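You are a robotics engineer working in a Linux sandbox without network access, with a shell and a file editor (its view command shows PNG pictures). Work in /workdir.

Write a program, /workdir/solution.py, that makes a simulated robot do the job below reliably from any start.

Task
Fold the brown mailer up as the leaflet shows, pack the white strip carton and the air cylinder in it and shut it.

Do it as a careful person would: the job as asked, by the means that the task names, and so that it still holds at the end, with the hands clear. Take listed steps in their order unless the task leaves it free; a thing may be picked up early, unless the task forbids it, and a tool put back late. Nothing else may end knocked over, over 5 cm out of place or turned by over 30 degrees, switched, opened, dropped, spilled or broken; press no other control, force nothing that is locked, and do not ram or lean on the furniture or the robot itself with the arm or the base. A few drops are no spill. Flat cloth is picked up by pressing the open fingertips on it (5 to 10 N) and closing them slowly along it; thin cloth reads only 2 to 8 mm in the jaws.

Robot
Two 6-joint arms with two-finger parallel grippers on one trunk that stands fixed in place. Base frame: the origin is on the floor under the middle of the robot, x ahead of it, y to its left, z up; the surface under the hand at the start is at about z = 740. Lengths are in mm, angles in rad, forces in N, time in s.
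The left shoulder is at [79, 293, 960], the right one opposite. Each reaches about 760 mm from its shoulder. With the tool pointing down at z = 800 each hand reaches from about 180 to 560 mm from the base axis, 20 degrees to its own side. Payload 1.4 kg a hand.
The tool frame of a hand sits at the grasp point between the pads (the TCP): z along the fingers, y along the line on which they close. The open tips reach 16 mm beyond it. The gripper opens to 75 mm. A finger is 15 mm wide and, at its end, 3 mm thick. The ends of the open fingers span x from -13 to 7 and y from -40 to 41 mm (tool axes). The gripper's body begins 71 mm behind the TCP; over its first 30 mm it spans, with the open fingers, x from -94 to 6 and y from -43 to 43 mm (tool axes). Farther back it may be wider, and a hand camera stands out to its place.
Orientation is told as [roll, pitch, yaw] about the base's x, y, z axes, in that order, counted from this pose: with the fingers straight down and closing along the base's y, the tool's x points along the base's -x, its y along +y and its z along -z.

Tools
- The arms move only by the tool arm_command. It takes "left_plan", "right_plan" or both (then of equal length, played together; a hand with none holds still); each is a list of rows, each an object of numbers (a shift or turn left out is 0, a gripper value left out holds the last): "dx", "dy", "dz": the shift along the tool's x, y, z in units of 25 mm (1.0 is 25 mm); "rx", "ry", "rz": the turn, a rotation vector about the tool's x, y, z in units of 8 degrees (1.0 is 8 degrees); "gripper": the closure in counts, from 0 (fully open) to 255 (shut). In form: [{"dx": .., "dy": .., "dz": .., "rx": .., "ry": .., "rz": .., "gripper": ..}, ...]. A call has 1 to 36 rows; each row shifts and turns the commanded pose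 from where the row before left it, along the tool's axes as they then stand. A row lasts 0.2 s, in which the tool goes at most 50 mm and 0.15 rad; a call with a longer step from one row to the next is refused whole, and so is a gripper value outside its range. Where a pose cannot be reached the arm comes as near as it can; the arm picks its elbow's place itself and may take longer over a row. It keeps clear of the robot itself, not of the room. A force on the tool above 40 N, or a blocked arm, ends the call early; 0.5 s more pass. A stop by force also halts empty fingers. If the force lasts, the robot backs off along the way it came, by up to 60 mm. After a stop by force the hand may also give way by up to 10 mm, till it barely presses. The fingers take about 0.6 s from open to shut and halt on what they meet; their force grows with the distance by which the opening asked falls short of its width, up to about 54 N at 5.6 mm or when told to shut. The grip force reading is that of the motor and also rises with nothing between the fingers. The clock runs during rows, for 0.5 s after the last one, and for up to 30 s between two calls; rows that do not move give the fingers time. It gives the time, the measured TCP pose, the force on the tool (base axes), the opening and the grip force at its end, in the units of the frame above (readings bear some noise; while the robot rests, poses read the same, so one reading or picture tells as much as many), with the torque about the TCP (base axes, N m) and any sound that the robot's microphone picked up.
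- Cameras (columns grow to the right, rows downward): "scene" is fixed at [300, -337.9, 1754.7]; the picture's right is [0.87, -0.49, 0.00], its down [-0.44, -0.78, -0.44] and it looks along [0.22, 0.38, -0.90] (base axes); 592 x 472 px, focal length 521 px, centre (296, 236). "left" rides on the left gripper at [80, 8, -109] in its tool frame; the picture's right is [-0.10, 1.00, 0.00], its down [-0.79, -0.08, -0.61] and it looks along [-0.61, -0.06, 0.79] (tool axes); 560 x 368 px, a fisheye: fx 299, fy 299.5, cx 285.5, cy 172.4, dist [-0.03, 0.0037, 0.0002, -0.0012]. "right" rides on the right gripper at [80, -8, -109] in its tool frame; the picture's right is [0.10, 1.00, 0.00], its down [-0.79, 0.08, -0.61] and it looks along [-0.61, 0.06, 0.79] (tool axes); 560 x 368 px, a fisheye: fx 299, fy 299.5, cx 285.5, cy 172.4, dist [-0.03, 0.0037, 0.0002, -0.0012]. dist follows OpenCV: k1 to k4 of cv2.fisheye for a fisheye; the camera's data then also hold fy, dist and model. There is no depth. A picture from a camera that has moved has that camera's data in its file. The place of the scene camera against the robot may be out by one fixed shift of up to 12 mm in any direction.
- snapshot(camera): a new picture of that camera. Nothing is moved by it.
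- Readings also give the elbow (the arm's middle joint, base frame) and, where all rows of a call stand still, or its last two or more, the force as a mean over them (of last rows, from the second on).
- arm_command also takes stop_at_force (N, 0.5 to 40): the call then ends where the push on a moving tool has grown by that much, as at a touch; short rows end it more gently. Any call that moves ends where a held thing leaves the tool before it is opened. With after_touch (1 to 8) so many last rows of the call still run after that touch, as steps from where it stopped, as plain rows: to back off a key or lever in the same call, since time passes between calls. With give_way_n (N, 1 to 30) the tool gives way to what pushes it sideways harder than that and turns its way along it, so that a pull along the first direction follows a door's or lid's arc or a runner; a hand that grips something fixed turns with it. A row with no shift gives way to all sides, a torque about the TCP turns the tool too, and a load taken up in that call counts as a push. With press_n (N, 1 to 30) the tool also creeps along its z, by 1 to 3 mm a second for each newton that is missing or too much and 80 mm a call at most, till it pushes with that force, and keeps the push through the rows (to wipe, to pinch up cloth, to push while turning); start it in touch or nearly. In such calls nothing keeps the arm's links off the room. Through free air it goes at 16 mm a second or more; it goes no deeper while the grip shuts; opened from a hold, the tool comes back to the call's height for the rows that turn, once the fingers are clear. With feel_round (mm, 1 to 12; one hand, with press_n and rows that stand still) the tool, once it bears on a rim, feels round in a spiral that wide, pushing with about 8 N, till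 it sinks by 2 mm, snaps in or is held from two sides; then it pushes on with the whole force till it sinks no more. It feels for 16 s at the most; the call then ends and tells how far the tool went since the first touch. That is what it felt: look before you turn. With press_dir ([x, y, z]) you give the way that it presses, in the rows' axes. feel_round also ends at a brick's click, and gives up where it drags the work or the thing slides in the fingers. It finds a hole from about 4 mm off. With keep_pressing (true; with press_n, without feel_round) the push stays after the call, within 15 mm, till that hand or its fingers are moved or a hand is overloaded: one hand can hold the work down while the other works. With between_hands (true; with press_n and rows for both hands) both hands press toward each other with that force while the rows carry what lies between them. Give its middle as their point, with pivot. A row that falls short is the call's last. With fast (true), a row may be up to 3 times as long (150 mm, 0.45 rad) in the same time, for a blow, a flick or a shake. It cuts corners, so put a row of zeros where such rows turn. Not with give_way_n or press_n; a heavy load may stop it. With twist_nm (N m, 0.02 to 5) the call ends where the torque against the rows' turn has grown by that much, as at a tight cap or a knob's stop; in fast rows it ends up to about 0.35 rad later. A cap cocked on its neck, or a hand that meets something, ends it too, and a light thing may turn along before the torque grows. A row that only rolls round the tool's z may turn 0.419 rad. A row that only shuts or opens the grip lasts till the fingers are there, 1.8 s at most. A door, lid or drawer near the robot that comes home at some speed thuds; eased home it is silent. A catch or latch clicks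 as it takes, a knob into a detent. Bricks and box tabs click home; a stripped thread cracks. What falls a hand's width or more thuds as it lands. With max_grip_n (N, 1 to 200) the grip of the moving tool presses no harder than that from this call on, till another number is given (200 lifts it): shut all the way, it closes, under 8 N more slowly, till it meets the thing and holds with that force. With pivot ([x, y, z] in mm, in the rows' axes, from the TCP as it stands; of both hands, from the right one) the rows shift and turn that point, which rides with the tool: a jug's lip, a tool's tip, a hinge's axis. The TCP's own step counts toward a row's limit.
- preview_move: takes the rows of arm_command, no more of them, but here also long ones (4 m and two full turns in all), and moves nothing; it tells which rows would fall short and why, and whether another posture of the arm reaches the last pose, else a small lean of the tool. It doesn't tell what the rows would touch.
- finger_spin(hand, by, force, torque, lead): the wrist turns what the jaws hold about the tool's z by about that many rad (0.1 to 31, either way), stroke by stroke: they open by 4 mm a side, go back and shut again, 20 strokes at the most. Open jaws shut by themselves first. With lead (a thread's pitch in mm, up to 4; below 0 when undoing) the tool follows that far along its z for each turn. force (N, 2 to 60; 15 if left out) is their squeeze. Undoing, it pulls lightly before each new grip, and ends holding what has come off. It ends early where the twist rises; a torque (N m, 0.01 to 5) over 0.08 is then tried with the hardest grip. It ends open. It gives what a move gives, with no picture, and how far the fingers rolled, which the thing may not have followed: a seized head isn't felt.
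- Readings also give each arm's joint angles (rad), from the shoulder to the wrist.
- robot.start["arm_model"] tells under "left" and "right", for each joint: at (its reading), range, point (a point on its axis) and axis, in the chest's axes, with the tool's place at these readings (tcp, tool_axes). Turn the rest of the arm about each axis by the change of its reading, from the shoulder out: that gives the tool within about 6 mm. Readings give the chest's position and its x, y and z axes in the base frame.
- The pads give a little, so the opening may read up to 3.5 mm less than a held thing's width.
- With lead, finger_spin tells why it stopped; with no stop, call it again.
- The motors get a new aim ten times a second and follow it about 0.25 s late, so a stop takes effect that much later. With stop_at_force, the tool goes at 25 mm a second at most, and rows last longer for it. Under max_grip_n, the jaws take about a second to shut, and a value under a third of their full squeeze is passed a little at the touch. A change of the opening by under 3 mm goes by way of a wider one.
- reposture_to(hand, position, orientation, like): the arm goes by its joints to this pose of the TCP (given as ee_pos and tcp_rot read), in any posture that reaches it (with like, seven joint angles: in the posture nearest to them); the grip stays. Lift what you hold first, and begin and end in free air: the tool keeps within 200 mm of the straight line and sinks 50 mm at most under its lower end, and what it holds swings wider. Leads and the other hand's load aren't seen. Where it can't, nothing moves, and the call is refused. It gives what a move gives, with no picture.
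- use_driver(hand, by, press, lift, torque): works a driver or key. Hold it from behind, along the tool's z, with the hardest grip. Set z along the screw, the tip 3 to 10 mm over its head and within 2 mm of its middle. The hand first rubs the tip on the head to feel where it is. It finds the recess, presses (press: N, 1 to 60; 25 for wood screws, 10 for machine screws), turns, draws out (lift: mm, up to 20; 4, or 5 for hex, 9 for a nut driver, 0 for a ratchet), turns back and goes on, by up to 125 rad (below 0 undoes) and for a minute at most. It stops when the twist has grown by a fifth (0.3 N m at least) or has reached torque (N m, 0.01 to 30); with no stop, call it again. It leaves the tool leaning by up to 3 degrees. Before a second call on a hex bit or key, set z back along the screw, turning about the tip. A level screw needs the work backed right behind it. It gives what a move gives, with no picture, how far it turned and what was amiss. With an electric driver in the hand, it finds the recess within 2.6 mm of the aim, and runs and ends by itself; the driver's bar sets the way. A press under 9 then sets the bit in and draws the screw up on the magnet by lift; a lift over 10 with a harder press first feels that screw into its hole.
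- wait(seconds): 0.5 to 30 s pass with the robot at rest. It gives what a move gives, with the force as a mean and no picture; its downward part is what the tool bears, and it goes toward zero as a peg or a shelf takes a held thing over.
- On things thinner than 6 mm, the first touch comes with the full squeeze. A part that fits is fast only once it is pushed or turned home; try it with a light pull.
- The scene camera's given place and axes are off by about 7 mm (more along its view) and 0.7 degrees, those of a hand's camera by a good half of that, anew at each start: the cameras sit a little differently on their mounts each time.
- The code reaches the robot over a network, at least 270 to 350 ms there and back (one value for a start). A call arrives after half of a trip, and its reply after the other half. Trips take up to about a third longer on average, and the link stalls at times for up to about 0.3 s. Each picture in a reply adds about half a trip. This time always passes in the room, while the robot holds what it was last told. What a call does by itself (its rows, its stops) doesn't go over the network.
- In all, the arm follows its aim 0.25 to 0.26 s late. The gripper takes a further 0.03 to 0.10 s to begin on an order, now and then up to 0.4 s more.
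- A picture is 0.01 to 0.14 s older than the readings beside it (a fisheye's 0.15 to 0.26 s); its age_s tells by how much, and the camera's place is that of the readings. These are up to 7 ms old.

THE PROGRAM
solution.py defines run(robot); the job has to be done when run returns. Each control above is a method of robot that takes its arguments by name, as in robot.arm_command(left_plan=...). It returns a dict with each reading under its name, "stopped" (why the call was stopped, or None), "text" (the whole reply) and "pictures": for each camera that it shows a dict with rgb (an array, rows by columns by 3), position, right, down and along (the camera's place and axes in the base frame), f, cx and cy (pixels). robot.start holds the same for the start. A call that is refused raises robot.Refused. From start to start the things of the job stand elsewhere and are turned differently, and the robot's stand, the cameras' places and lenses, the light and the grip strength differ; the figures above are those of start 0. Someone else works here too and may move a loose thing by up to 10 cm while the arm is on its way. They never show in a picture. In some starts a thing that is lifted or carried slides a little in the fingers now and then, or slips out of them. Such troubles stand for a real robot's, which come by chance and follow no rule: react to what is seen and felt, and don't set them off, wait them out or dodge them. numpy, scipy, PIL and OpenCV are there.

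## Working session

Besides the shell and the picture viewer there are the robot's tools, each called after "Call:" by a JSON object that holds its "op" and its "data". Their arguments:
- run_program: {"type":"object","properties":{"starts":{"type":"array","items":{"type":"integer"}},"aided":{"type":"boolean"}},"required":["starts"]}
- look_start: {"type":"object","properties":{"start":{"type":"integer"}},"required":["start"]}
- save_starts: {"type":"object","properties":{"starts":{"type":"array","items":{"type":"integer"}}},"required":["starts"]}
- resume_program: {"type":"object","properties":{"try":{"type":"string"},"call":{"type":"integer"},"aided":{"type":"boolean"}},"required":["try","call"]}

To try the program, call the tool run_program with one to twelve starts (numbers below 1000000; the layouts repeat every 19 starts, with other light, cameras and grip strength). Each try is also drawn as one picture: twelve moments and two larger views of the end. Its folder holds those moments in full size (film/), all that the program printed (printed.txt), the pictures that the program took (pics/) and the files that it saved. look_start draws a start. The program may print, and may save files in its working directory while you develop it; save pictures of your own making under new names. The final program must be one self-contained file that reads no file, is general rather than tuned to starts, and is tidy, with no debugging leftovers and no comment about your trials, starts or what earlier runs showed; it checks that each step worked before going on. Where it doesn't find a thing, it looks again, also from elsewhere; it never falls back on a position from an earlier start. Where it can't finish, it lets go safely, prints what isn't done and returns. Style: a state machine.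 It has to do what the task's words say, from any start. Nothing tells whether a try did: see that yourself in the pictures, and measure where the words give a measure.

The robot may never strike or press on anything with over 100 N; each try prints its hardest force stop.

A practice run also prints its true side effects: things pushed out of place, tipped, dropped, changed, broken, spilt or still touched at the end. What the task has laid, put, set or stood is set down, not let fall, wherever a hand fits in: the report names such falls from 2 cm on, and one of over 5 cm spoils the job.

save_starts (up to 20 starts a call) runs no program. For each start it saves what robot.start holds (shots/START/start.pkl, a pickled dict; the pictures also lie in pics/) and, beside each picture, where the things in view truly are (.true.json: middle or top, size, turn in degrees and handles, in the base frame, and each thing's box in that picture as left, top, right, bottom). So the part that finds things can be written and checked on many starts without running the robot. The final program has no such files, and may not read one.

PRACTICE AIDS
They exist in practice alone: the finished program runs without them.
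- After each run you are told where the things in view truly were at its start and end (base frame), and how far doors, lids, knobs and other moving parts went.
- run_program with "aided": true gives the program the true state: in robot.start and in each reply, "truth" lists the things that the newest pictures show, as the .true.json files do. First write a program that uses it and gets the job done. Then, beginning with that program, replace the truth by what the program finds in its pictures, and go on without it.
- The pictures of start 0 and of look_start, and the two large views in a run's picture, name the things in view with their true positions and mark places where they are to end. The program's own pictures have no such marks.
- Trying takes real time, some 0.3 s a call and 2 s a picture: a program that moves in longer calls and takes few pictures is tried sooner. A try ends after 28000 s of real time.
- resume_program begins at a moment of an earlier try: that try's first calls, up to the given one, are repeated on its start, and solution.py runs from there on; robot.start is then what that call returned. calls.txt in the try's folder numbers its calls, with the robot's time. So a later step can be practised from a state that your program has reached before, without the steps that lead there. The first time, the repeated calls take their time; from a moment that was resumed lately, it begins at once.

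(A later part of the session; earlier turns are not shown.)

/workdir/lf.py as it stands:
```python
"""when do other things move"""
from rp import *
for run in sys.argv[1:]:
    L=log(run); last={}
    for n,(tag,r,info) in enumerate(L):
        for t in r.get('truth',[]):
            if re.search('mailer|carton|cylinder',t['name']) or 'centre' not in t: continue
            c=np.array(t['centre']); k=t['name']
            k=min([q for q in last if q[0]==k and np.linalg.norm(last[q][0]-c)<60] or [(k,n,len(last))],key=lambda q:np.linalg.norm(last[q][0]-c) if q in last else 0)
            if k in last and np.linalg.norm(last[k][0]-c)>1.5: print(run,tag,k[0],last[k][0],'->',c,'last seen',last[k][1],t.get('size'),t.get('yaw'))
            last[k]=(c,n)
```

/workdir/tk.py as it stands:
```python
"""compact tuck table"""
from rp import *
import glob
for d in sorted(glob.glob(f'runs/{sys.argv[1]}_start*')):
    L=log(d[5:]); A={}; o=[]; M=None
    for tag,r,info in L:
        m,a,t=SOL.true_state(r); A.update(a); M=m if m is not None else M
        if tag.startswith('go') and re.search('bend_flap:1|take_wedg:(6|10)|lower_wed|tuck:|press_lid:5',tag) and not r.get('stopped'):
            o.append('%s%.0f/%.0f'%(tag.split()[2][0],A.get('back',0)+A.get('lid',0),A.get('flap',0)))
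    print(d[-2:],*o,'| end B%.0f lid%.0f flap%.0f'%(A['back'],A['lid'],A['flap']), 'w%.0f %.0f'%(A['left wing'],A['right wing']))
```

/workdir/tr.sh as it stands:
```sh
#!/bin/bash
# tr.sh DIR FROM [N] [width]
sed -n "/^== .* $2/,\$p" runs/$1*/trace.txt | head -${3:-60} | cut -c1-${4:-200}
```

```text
truly, at the start (base frame, mm): brown mailer middle [302.0, 124.0, 742.0], turned -57.0 degrees; white strip carton middle [429.0, -245.0, 750.0], turned -133.0 degrees; brown mailer inside top [305.0, 126.0, 743.0], turned -57.0 degrees; air cylinder middle [419.0, 320.0, 752.0], turned -64.0 degrees; brown mailer left lid wing middle [389.0, 320.0, 741.0], turned to -0.0 degrees (shut 90.0, open 0.0); brown mailer right front ear middle [297.0, -30.0, 742.0], turned to -0.0 degrees (shut 90.0, open 0.0); brown mailer left back ear middle [307.0, 279.0, 742.0], turned to 0.0 degrees (shut 90.0, open 0.0); brown mailer right wall top middle [396.0, -18.0, 742.0], turned to -0.0 degrees (shut 90.0, open 0.0); brown mailer right inner wall middle [415.0, -46.0, 742.0], turned to -0.0 degrees (shut 90.0, open 0.0); brown mailer right outer wall middle [376.0, 11.0, 742.0], turned to -0.0 degrees (shut 90.0, open 0.0); brown mailer lid middle [452.0, 223.0, 741.0], turned to -0.0 degrees (shut 90.0, open 0.0); brown mailer back wall middle [378.0, 174.0, 741.0], turned to -0.0 degrees (shut 90.0, open 0.0); brown mailer tuck flap middle [523.0, 270.0, 741.0], turned to 0.0 degrees (shut 90.0, open 0.0); brown mailer left outer wall middle [228.0, 237.0, 742.0], turned to 0.0 degrees (shut 90.0, open 0.0); brown mailer left wall top middle [209.0, 266.0, 742.0], turned to -0.0 degrees (shut 90.0, open 0.0); brown mailer front wall middle [227.0, 74.0, 742.0], turned to 0.0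 degrees (shut 90.0, open 0.0)
truly, at the end (base frame, mm): brown mailer middle [409.0, 11.0, 741.0], turned -92.0 degrees; green plug gauge middle [432.0, -478.0, 782.0], turned -90.0 degrees; leaflet middle [245.0, 661.0, 873.0], turned 180.0 degrees; yellow oil bottle middle [462.0, -552.0, 790.0], turned -90.0 degrees; red plug gauge middle [432.0, -408.0, 782.0], turned -90.0 degrees; brown mailer left wall top middle [412.0, 112.0, 805.0], turned to 78.3 degrees (shut 90.0, open 0.0); brown mailer left front ear middle [376.0, 113.0, 774.0], turned to 89.6 degrees (shut 90.0, open 0.0); brown mailer left outer wall middle [412.0, 115.0, 773.0], turned to 89.6 degrees (shut 90.0, open 0.0); brown mailer left inner wall middle [412.0, 108.0, 775.0], turned to 100.9 degrees (shut 90.0, open 0.0)
truly, parts that move: brown mailer left lid wing turns from 90 (shut) to 0 (open) degrees: -0 at the start, -0 to 147 on the way, 89.1 at the end; brown mailer right front ear turns from 90 (shut) to 0 (open) degrees: -0 at the start, -9.4 to 149.6 on the way, 89.5 at the end; brown mailer left back ear turns from 90 (shut) to 0 (open) degrees: 0 at the start, -6.7 to 143.6 on the way, 89.5 at the end; brown mailer right wall top turns from 90 (shut) to 0 (open) degrees: -0 at the start, -0.2 to 80.4 on the way, 78.3 at the end; brown mailer right inner wall turns from 90 (shut) to 0 (open) degrees: -0 at the start, -0.1 to 137.8 on the way, 100.9 at the end; brown mailer right outer wall turns from 90 (shut) to 0 (open) degrees: -0 at the start, -0 to 90.4 on the way, 89.6 at the end; brown mailer lid turns from 90 (shut) to 0 (open) degrees: -0 at the start, -0 to 94.1 on the way, 94.1 at the end; brown mailer back wall turns from 90 (shut) to 0 (open) degrees: -0 at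 the start, -0.1 to 138.1 on the way, 88.2 at the end
FORCED True
END shut t=1633 ['M(409,11,-2.0)', 'LFe=90', 'Li=101', 'Lo=90', 'Lt=78']

start 141: the program ran to its end; ended at 1670 s after 605 calls; force stops 0; side effects: none; picture: runs/063_start141/film.png
truly, at the start (base frame, mm): brown mailer middle [386.0, -60.0, 741.0], turned -85.0 degrees; white strip carton middle [686.0, -251.0, 750.0], turned -177.0 degrees; brown mailer inside top [390.0, -60.0, 743.0], turned -85.0 degrees; air cylinder middle [616.0, 219.0, 749.0], turned -121.0 degrees; leaflet middle [345.0, 611.0, 873.0], turned 180.0 degrees; green plug gauge middle [532.0, -528.0, 782.0], turned -90.0 degrees; red plug gauge middle [532.0, -458.0, 782.0], turned -90.0 degrees; yellow oil bottle middle [562.0, -602.0, 790.0], turned -90.0 degrees; brown mailer right inner wall middle [405.0, -264.0, 741.0], turned to 0.0 degrees (shut 90.0, open 0.0); brown mailer right wall top middle [402.0, -229.0, 741.0], turned to 0.0 degrees (shut 90.0, open 0.0); brown mailer right front ear middle [309.0, -194.0, 741.0], turned to -0.0 degrees (shut 90.0, open 0.0); brown mailer left inner wall middle [367.0, 143.0, 741.0], turned to 0.0 degrees (shut 90.0, open 0.0); brown mailer right outer wall middle [399.0, -195.0, 741.0], turned to -0.0 degrees (shut 90.0, open 0.0); brown mailer left wall top middle [370.0, 109.0, 741.0], turned to 0.0 degrees (shut 90.0, open 0.0); brown mailer right back ear middle [487.0, -178.0, 741.0], turned to 0.0 degrees (shut 90.0, open 0.0)
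truly, at the end (base frame, mm): brown mailer middle [398.0, 19.0, 741.0], turned -90.0 degrees; leaflet middle [345.0, 611.0, 873.0], turned 180.0 degrees; brown mailer left wall top middle [399.0, 119.0, 805.0], turned to 79.1 degrees (shut 90.0, open 0.0); brown mailer left front ear middle [362.0, 119.0, 774.0], turned to 89.7 degrees (shut 90.0, open 0.0); green plug gauge middle [532.0, -528.0, 782.0], turned -90.0 degrees; brown mailer left outer wall middle [399.0, 122.0, 773.0], turned to 89.6 degrees (shut 90.0, open 0.0); brown mailer left inner wall middle [399.0, 115.0, 775.0], turned to 100.1 degrees (shut 90.0, open 0.0); red plug gauge middle [532.0, -458.0, 782.0], turned -90.0 degrees; yellow oil bottle middle [562.0, -602.0, 790.0], turned -90.0 degrees
truly, parts that move: brown mailer right inner wall turns from 90 (shut) to 0 (open) degrees: 0 at the start, 0 to 134.5 on the way, 100.8 at the end; brown mailer right wall top turns from 90 (shut) to 0 (open) degrees: 0 at the start, 0 to 80.4 on the way, 78.4 at the end; brown mailer right front ear turns from 90 (shut) to 0 (open) degrees: -0 at the start, -0 to 151.3 on the way, 89.6 at the end; brown mailer left inner wall turns from 90 (shut) to 0 (open) degrees: 0 at the start, 0 to 128.7 on the way, 100.1 at the end; brown mailer right outer wall turns from 90 (shut) to 0 (open) degrees: -0 at the start, -0 to 90.5 on the way, 89.7 at the end; brown mailer left wall top turns from 90 (shut) to 0 (open) degrees: 0 at the start, 0 to 81 on the way, 79.1 at the end; brown mailer right back ear turns from 90 (shut) to 0 (open) degrees: 0 at the start, -6.7 to 131.9 on the way, 89.5 at the end; brown mailer left back ear turns from 90 (shut) to 0 (open) degrees: 0 at the start, -6.7 to 140.5 on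 the way, 89.5 at the end
FORCED True
END shut t=1670 ['M(398,19,0.0)', 'LFe=90', 'Li=100', 'Lo=90', 'Lt=79']

start 146: the program ran to its end; ended at 1611 s after 596 calls; force stops 0; side effects: none; picture: runs/063_start146/film.png
truly, at the start (base frame, mm): brown mailer middle [237.0, -3.0, 741.0], turned -84.0 degrees; white strip carton middle [483.0, -280.0, 750.0], turned -22.0 degrees; brown mailer inside top [241.0, -2.0, 743.0], turned -84.0 degrees; air cylinder middle [222.0, 322.0, 749.0], turned -94.0 degrees; green plug gauge middle [382.0, -528.0, 782.0], turned -90.0 degrees; red plug gauge middle [382.0, -458.0, 782.0], turned -90.0 degrees; yellow oil bottle middle [412.0, -602.0, 790.0], turned -90.0 degrees; brown mailer left back ear middle [312.0, 132.0, 741.0], turned to 0.0 degrees (shut 90.0, open 0.0); brown mailer left outer wall middle [222.0, 131.0, 741.0], turned to -0.0 degrees (shut 90.0, open 0.0); brown mailer left lid wing middle [403.0, 131.0, 741.0], turned to 0.0 degrees (shut 90.0, open 0.0); brown mailer back wall middle [327.0, 7.0, 741.0], turned to -0.0 degrees (shut 90.0, open 0.0); brown mailer left wall top middle [218.0, 166.0, 741.0], turned to 0.0 degrees (shut 90.0, open 0.0); brown mailer left inner wall middle [215.0, 200.0, 741.0], turned to 0.0 degrees (shut 90.0, open 0.0); brown mailer lid middle [415.0, 16.0, 741.0], turned to -0.0 degrees (shut 90.0, open 0.0); brown mailer left front ear middle [134.0, 113.0, 741.0], turned to -0.0 degrees (shut 90.0, open 0.0); brown mailer front wall middle [147.0, -13.0, 741.0], turned to 0.0 degrees (shut 90.0, open 0.0)
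truly, at the end (base frame, mm): brown mailer middle [396.0, 8.0, 741.0], turned -91.0 degrees; green plug gauge middle [382.0, -528.0, 782.0], turned -90.0 degrees; red plug gauge middle [382.0, -458.0, 782.0], turned -90.0 degrees; leaflet middle [195.0, 611.0, 873.0], turned 180.0 degrees; yellow oil bottle middle [412.0, -602.0, 790.0], turned -90.0 degrees; brown mailer left wall top middle [397.0, 108.0, 805.0], turned to 79.0 degrees (shut 90.0, open 0.0); brown mailer left front ear middle [361.0, 109.0, 774.0], turned to 89.5 degrees (shut 90.0, open 0.0); brown mailer left outer wall middle [397.0, 112.0, 773.0], turned to 89.6 degrees (shut 90.0, open 0.0); brown mailer left inner wall middle [397.0, 105.0, 775.0], turned to 100.3 degrees (shut 90.0, open 0.0)
truly, parts that move: brown mailer left back ear turns from 90 (shut) to 0 (open) degrees: 0 at the start, -7.5 to 132.1 on the way, 89.5 at the end; brown mailer left outer wall turns from 90 (shut) to 0 (open) degrees: -0 at the start, -0 to 90.4 on the way, 89.6 at the end; brown mailer left lid wing turns from 90 (shut) to 0 (open) degrees: 0 at the start, -0.1 to 144.2 on the way, 89.1 at the end; brown mailer back wall turns from 90 (shut) to 0 (open) degrees: -0 at the start, -0 to 138.5 on the way, 88.7 at the end; brown mailer left wall top turns from 90 (shut) to 0 (open) degrees: 0 at the start, 0 to 82.5 on the way, 79 at the end; brown mailer left inner wall turns from 90 (shut) to 0 (open) degrees: 0 at the start, 0 to 123.7 on the way, 100.3 at the end; brown mailer lid turns from 90 (shut) to 0 (open) degrees: -0 at the start, -0 to 93.7 on the way, 93.6 at the end; brown mailer left front ear turns from 90 (shut) to 0 (open) degrees: -0 at the start, -10.3 to 149 on the way, 89.5 at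 the end
FORCED True
END shut t=1610 ['M(396,8,-1.0)', 'LFe=90', 'Li=100', 'Lo=90', 'Lt=79']
```

```bash
cd /workdir; python3 tk.py 063 | cut -c1-260; ./tr.sh 063_start132 crease_front 40 130 | grep -v "stand_asi\|_ov:" | head -60
```

```text
05 b110/98 t111/98 l113/123 l123/123 l132/122 l143/120 l150/119 l158/118 l163/117 l164/116 t172/95 t172/95 p173/95 p173/95 p173/95 p173/95 p173/95 p173/95 p173/95 p173/95 p172/95 p173/95 p173/95 | end B91 lid82 flap95 w89 89
28 b108/101 t109/101 l115/122 l123/122 l131/121 l139/121 l146/121 l152/120 l156/119 l159/118 t165/93 t182/84 p182/84 | end B87 lid95 flap84 w89 89
29 b109/100 t111/98 l117/119 l125/119 l134/118 l142/118 l147/114 l154/112 l161/110 l163/109 t168/92 t182/84 p182/84 | end B87 lid95 flap84 w89 89
30 b108/100 t110/100 l114/124 l117/128 l126/127 l137/126 l146/124 l154/123 l158/122 l160/122 t170/96 t182/88 p182/88 | end B91 lid91 flap88 w89 89
31 b109/100 t109/100 l116/114 l124/114 l133/114 l141/113 l147/113 l154/112 l158/111 l160/111 t165/92 t181/84 p182/83 | end B87 lid96 flap83 w89 89
32 | end B86 lid44 flap-15 w-0 0
33 b108/100 t111/99 l114/122 l123/123 l132/122 l141/122 l147/122 l152/122 l157/121 l158/121 t166/95 t182/86 p182/86 | end B89 lid93 flap86 w89 89
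34 b112/95 t114/94 b116/100 t118/98 l117/118 l126/118 l134/117 l143/116 l147/113 l156/110 l160/109 l163/108 t170/93 t182/86 p182/86 | end B89 lid94 flap86 w89 89
37 b108/101 t110/100 l110/128 l119/128 l127/128 l136/127 l144/126 l154/123 l158/123 l160/123 t169/96 t180/90 p182/88 | end B91 lid91 flap88 w89 89
39 b110/98 t111/99 l116/124 l124/124 l132/123 l140/123 l147/123 l152/122 l157/122 l159/121 t167/93 t182/85 p182/85 | end B88 lid94 flap85 w89 89
41 b106/102 t109/102 l114/124 l122/124 l130/124 l139/123 l145/123 l152/122 l156/121 l160/120 t166/96 t182/87 p182/87 | end B90 lid92 flap87 w89 89
46 b108/100 t109/102 l115/118 l123/118 l132/118 l140/117 l146/117 l153/116 l158/115 l160/115 t170/94 t180/87 p182/86 | end B89 lid94 flap86 w89 89
== 124 crease_front t=335 06:16:30
125 crease_fr:7 r(-140,15,75)d(1,1,-0)F(0,1,-1)w0 M(346,-56,89.1 t0 z1) B=39
126 crease_fr:9 l(266,0,64)d(0,1,-1)F(-1,3,1)w2g50 M(343,-57,88.6 t14 z15) B=26 lid=7
127 scoop:3 r(-130,15,14)d(-2,-3,1)F(-2,-3,-2)w55
128 scoop:4 r(-105,15,14)d(-2,-1,-1)F(0,-1,1)w55
129 pinch:2 r(-87,15,73)d(-1,2,-3)F(-0,-2,-2)w55 M(343,-56,88.4 t17 z18) B=29
130 pinch:3 r(-87,15,73)d(-1,1,-2)F(0,1,1)w3g50 M(343,-53,88.6 t25 z27) B=35 F=1 lid=9
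131 crease_fr:12 l(295,0,96)d(-1,-1,-2)F(2,-4,-2)w50 M(343,-54,88.6 t25 z26) B=26 lid=8
132 crease_fr:15 r(-90,15,33)d(4,-0,4)F(-1,-0,1)w2g50 M(344,-53,88.3 t5 z6) B=25 F=36 lid=7
133 crease_fr:18 r(-145,15,80)d(-1,0,-1)F(-1,-1,-1)w30 M(333,-42,99.2 t25 z26) F=14
134 pin_from_:4 r(-35,15,115)d(-0,1,0)F(-2,4,0)w0 M(333,-43,99.2 t25 z25)
135 pin_from_:5 r(-20,15,17)d(0,-1,1)F(1,0,0)w0 M(333,-45,99.0 t8 z8) B=24
136 pin_from_:6 r(-20,15,3)d(-3,-1,-4)F(1,-0,18)w0 M(333,-45,99.2) B=17 lid=6
137 see:3 #30 scene
  log right
   see 0.76 32559 M(325,-48,99.6) err(-2.9,-0.8,0.6)
   see 0.31 22711 M(324,-42,98.9) err(3.4,-0.6,-0.1)
   see 0.67 32168 M(324,-48,99.5) err(-3.2,-0.3,0.5)
   see 0.81 32547 M(324,-47,99.4) err(-2.1,-0.6,0.4) F=17/? B=17/? tilt=1/?
  use left
   see 0.96 31549 M(323,-46,99.0) err(-0.7,0.7,-0.0)
   see 0.28 27520 M(299,20,92.4) err(67.6,13.8,-6.6)
   see 0.69 30932 M(323,-45,99.0) err(-0.1,0.7,0.0)
   see 0.99 31511 M(323,-45,99.0) err(-0.2,0.8,-0.0) F=12/? B=20/? tilt=2/?
== 146 back_wall t=386 06:18:06
147 pin_from_:4 r(-35,15,115)d(-0,2,1)F(-1,2,0)w0 M(332,-46,98.9 t1 z2) B=19 F=14 Lo=-1
148 pin_from_:5 r(-20,15,17)d(0,-1,1)F(-0,1,1)w0
149 pin_from_:6 r(-20,15,3)d(-3,1,-5)F(2,0,17)w0 M(332,-46,98.6) B=18
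150 back_wall:9 l(121,10,27)d(6,-10,14)F(12,-2,6)w0 M(335,-115,100.0) flap=6 F=13 Lw=-1 lid=31 RBe=1
151 back_wall:12 l(21,10,37)d(19,-4,-6)F(13,-0,8)w0 M(335,-118,99.5) B=32 flap=-16 lid=73
152 back_wall:13 M(335,-118,99.7) B=31 lid=74
```

```bash
cd /workdir; sed -n '/== [0-9]* tuck/,$p' runs/063_start105/trace.txt | grep -v "stand_asi\|overviews:[0-9]* [lr]\|other_vie:[0-9]* [lr]" | cut -c1-140 | head -90; python3 lf.py 063_start105
```

```text
== 483 tuck t=1270 06:35:27
484 rise:7 l(-45,200,130)d(1,1,2)F(1,1,1)w75 r(-45,-200,130)d(-4,-1,-2)F(-3,-0,-0)w75 RFe=90 Ri=99 Ro=90 Rt=80 Rw=88
485 anchor:6 left(-0.1,1.0,-0.2) t=1279.0
486 anchor:6 right(-1.3,-0.9,-1.1) t=1280.1
487 bend_flap:3 l(55,73,219)d(-2,0,1)F(-2,-2,1)w50 flap=-1
488 bend_flap:4 l(55,73,219)d(-0,0,2)F(0,1,1)w2 M(377,31,2.0) lid=2
489 bend_flap:10 l(7,73,156)d(-2,1,-4)F(-1,1,2)w3 M(391,33,-1.0 t1 z2) flap=98 F=84 LFe=90 lid=20
490 take_wedg:8 r(20,-0,148)d(0,-0,4)F(0,-0,-0)w70 M(391,33,-1.3 t1 z2) B=90
491 take_wedg:9 r(41,0,146)d(8,0,7)F(2,1,6)w42 M(390,33,-1.3 t1 z2) flap=101 lid=19
492 take_wedg:10 l(6,73,158)d(-2,1,-6)F(-0,1,-2)w8 M(392,31,-1.3) flap=98 lid=20
493 take_wedg:11 l(15,200,225)d(-1,0,1)F(1,1,0)w50 M(392,33,-1.6) lid=21 RFe=90 Ri=99 Ro=90
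494 take_wedg:15 r(41,0,146)d(4,0,3)F(-2,-2,4)w39 M(392,32,-1.6) flap=102 lid=23
495 take_wedg:16 M(392,33,-1.6)
496 flap_in_j:2 #65 right RBe=90
   see 0.75 26317 M(391,31,-2.0) err(-2.0,0.4,-0.1) lid=25/23 flap=102/102
   flap 100 depth 6
497 take_wedg:15 r(41,0,144)d(4,4,7)F(6,2,3)w36g6 M(390,35,-1.6) B=91 flap=110 Li=104 lid=20 stopped: stopped in row 3 (right hand): the hel
498 take_wedg:15 r(41,0,144)d(6,4,10)F(6,3,1)w38 M(389,36,-1.3) flap=105 lid=18 stopped: stopped in row 2 (right hand): the held thing left 
499 take_wedg:15 r(41,0,144)d(5,1,0)F(-1,-0,6)w35 flap=116 lid=22
500 take_wedg:16
501 flap_in_j:2 #66 right
   see 0.77 24084 M(384,35,-1.9) err(-6.2,1.4,-0.3) lid=29/22 flap=116/116
   flap 113 depth 13
502 take_wedg:15 r(41,0,145)d(4,5,2)F(-2,-1,2)w34 M(387,38,-1.3) flap=121 lid=18 stopped: stopped in row 3 (right hand): the held thing left
503 take_wedg:15 r(41,0,145)d(7,2,1)F(1,2,4)w32 M(387,38,-1.6) flap=123
504 take_wedg:16 M(387,37,-1.6)
505 flap_in_j:2 #67 right
   see 0.84 22664 M(387,33,-2.4) err(-1.3,-1.9,-0.5) lid=20/18 flap=123/123
   flap 120 depth 17
506 lower_wed:6 r(31,-0,142)d(14,8,9)F(-2,0,1)w31 M(384,41,-1.0) flap=122 lid=17 stopped: stopped in row 3 (right hand): the held thing left
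507 lower_wed:6 r(31,-0,142)d(9,5,3)F(1,2,5)w31 M(384,40,-1.3) flap=123 lid=22
508 lower_wed:6 r(15,0,132)d(11,5,7)F(0,1,4)w32 lid=32 RFe=90
509 lower_wed:6 r(3,0,121)d(11,6,11)F(2,2,3)w32 M(384,40,-1.0) flap=122 lid=40
510 lower_wed:6 r(-6,-0,109)d(9,6,11)F(-1,1,4)w32 flap=120 LFe=90 lid=52
511 lower_wed:6 r(-11,0,99)d(7,5,11)F(1,2,4)w32 M(384,39,-1.0) flap=119 lid=59
512 lower_wed:6 r(-14,0,91)d(5,4,10)F(1,3,3)w32 M(384,37,-0.8) flap=118 lid=67
513 lower_wed:6 r(-15,0,87)d(2,3,8)F(0,-0,3)w32 M(384,35,-0.5) flap=117 Lw=89 lid=71 Rw=89
514 lower_wed:6 r(-15,0,86)d(1,2,6)F(-0,1,2)w32 M(384,34,-0.5) flap=116 lid=73
515 tuck:15 r(-14,0,82)d(-1,-3,-2)F(-1,-0,2)w46 M(384,33,0.0) flap=95 F=83 lid=81
516 tuck:18 r(-17,0,72)d(5,-6,7)F(-2,-3,9)w64
517 press_lid:2 r(-18,-0,62)d(5,-6,14)F(-4,-5,19)w64 lid=82
518 press_lid:3 flap=94
519 press_lid:4 r(-18,0,94)d(-4,-7,-8)F(-0,-0,-2)w64 M(384,35,0.0) flap=95 lid=81
520 press_lid:5
521 rise:7 l(-45,200,130)d(1,0,-0)F(1,1,0)w50 r(-45,-200,130)d(-5,-4,-0)F(-3,-0,-1)w64 Li=104 Lo=90 RBe=90
522 see:3 #68 scene
528 overviews:10 #69 scene
531 other_vie:6 #70 left RFe=90 Ri=99
   see 0.91 11466 M(382,34,-0.6) err(-2.7,1.5,-0.2)
   see 0.72 8593 M(382,34,-0.7) err(-2.8,1.6,-0.3)
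   see 0.71 9374 M(383,34,-0.5) err(-1.9,1.4,-0.1)
   see 0.91 11468 M(382,34,-0.6) err(-2.7,1.5,-0.2) lid=90/? flap=88/? Lw=89/89 Rw=89/?
== 532 tuck t=1398 06:38:00
== 532 shut t=1398 06:38:00
533 shut:2 l(-20,200,110)d(-0,2,0)F(-2,0,0)w75 M(384,35,-0.3) B=91 flap=95 F=83 lid=81 RFe=90 Ri=99 Rt=80 Rw=89
534 shut:3 #71 left
535 shut:4 l(-45,200,130)d(-2,-1,-2)F(0,2,-0)w75
   see 0.84 13756 M(383,34,-0.7) err(-2.5,1.5,-0.1) B=92/91 lid=82/81 flap=84/95
536 shut:8 r(-18,0,89)d(-1,-7,-0)F(-0,-0,2)w0 M(384,35,0.0) RBe=90 Ro=90
537 press_lid:2 r(-18,0,62)d(-6,-10,13)F(-3,-5,20)w0 flap=94 lid=82
538 press_lid:3 M(385,35,-0.5)
539 press_lid:4 r(-18,0,94)d(-5,-6,-7)F(4,2,-2)w0 M(387,41,-0.5) flap=95
540 press_lid:5
541 rise:7 l(-45,200,130)d(-1,-1,-1)F(-0,-0,-0)w75 r(-45,-200,130)d(-3,-3,0)F(2,1,-0)w0 M(387,41,-0.8) Lo=90
542 see:3 #72 scene
548 overviews:10 #73 scene
551 other_vie:6 #74 left
   see 0.89 11721 M(386,39,-0.8) err(-2.1,0.9,0.6)
== 552 shut t=1478 06:39:12
553 shut:2 l(-20,200,110)d(-0,0,-0)F(-1,-0,-0)w75 M(387,41,-0.8) B=91 flap=95 F=83 lid=82 RFe=90 Ri=99 Rt=80 Rw=89
554 shut:3 #75 left
555 shut:4 l(-45,200,130)d(-0,-1,-2)F(-1,-0,-1)w75
   see 0.83 13910 M(386,40,-1.0) err(-2.0,1.5,0.2) B=92/91 lid=82/82 flap=84/95
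556 shut:8 r(-18,0,89)d(-3,-6,-3)F(-0,-0,1)w0 M(387,41,-0.5) RBe=90 Ro=90
557 press_lid:2 r(-18,-0,62)d(-6,-9,13)F(-2,-5,19)w0 flap=94
558 press_lid:3 M(388,41,-1.0) Lt=75
559 press_lid:4 r(-18,0,94)d(-6,-7,-7)F(1,-0,0)w0 M(389,44,-1.0) flap=95
560 press_lid:5
561 rise:7 l(-45,200,130)d(0,-1,-1)F(1,-0,0)w75 r(-45,-200,130)d(-3,-2,2)F(1,1,-0)w0 M(389,44,-1.1) Lo=90
562 see:3 #76 scene
568 overviews:10 #77 scene
571 other_vie:6 #78 left
   see 0.90 11883 M(386,42,-1.2) err(-3.7,0.5,0.2)
== 572 shut t=1554 06:40:18
573 shut:2 l(-20,200,110)d(-2,0,-1)F(-1,-0,-0)w75 B=91 flap=95 F=83 lid=82 RFe=90 Ri=99 Rt=80 Rw=89
574 shut:3 #79 left
575 shut:4 l(-45,200,130)d(-2,-1,-2)F(-1,1,-1)w75
   see 0.85 13940 M(387,43,-1.5) err(-3.5,1.1,-0.1) B=92/91 lid=82/82 flap=85/95
576 shut:8 r(-18,0,89)d(-4,-5,-1)F(0,1,1)w0 RBe=90 Ro=90
577 press_lid:2 r(-18,0,62)d(-7,-9,13)F(-4,-7,20)w0 flap=94
063_start105 go 449 stand_asi:10 leaflet [345. 511. 873.] -> [347. 521. 873.] last seen 431 [420.0, 193.0, 265.0] -178.0
063_start105 go 593 shut:2 leaflet [347. 522. 873.] -> [350. 525. 873.] last seen 592 [420.0, 193.0, 265.0] -178.0
063_start105 go 653 shut:2 leaflet [350. 526. 873.] -> [354. 529. 873.] last seen 652 [420.0, 193.0, 265.0] -179.0
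063_start105 go 673 shut:2 leaflet [354. 529. 873.] -> [357. 533. 873.] last seen 672 [420.0, 193.0, 265.0] -179.0
063_start105 go 713 shut:2 leaflet [357. 533. 873.] -> [364. 537. 873.] last seen 712 [420.0, 193.0, 265.0] -179.0
```

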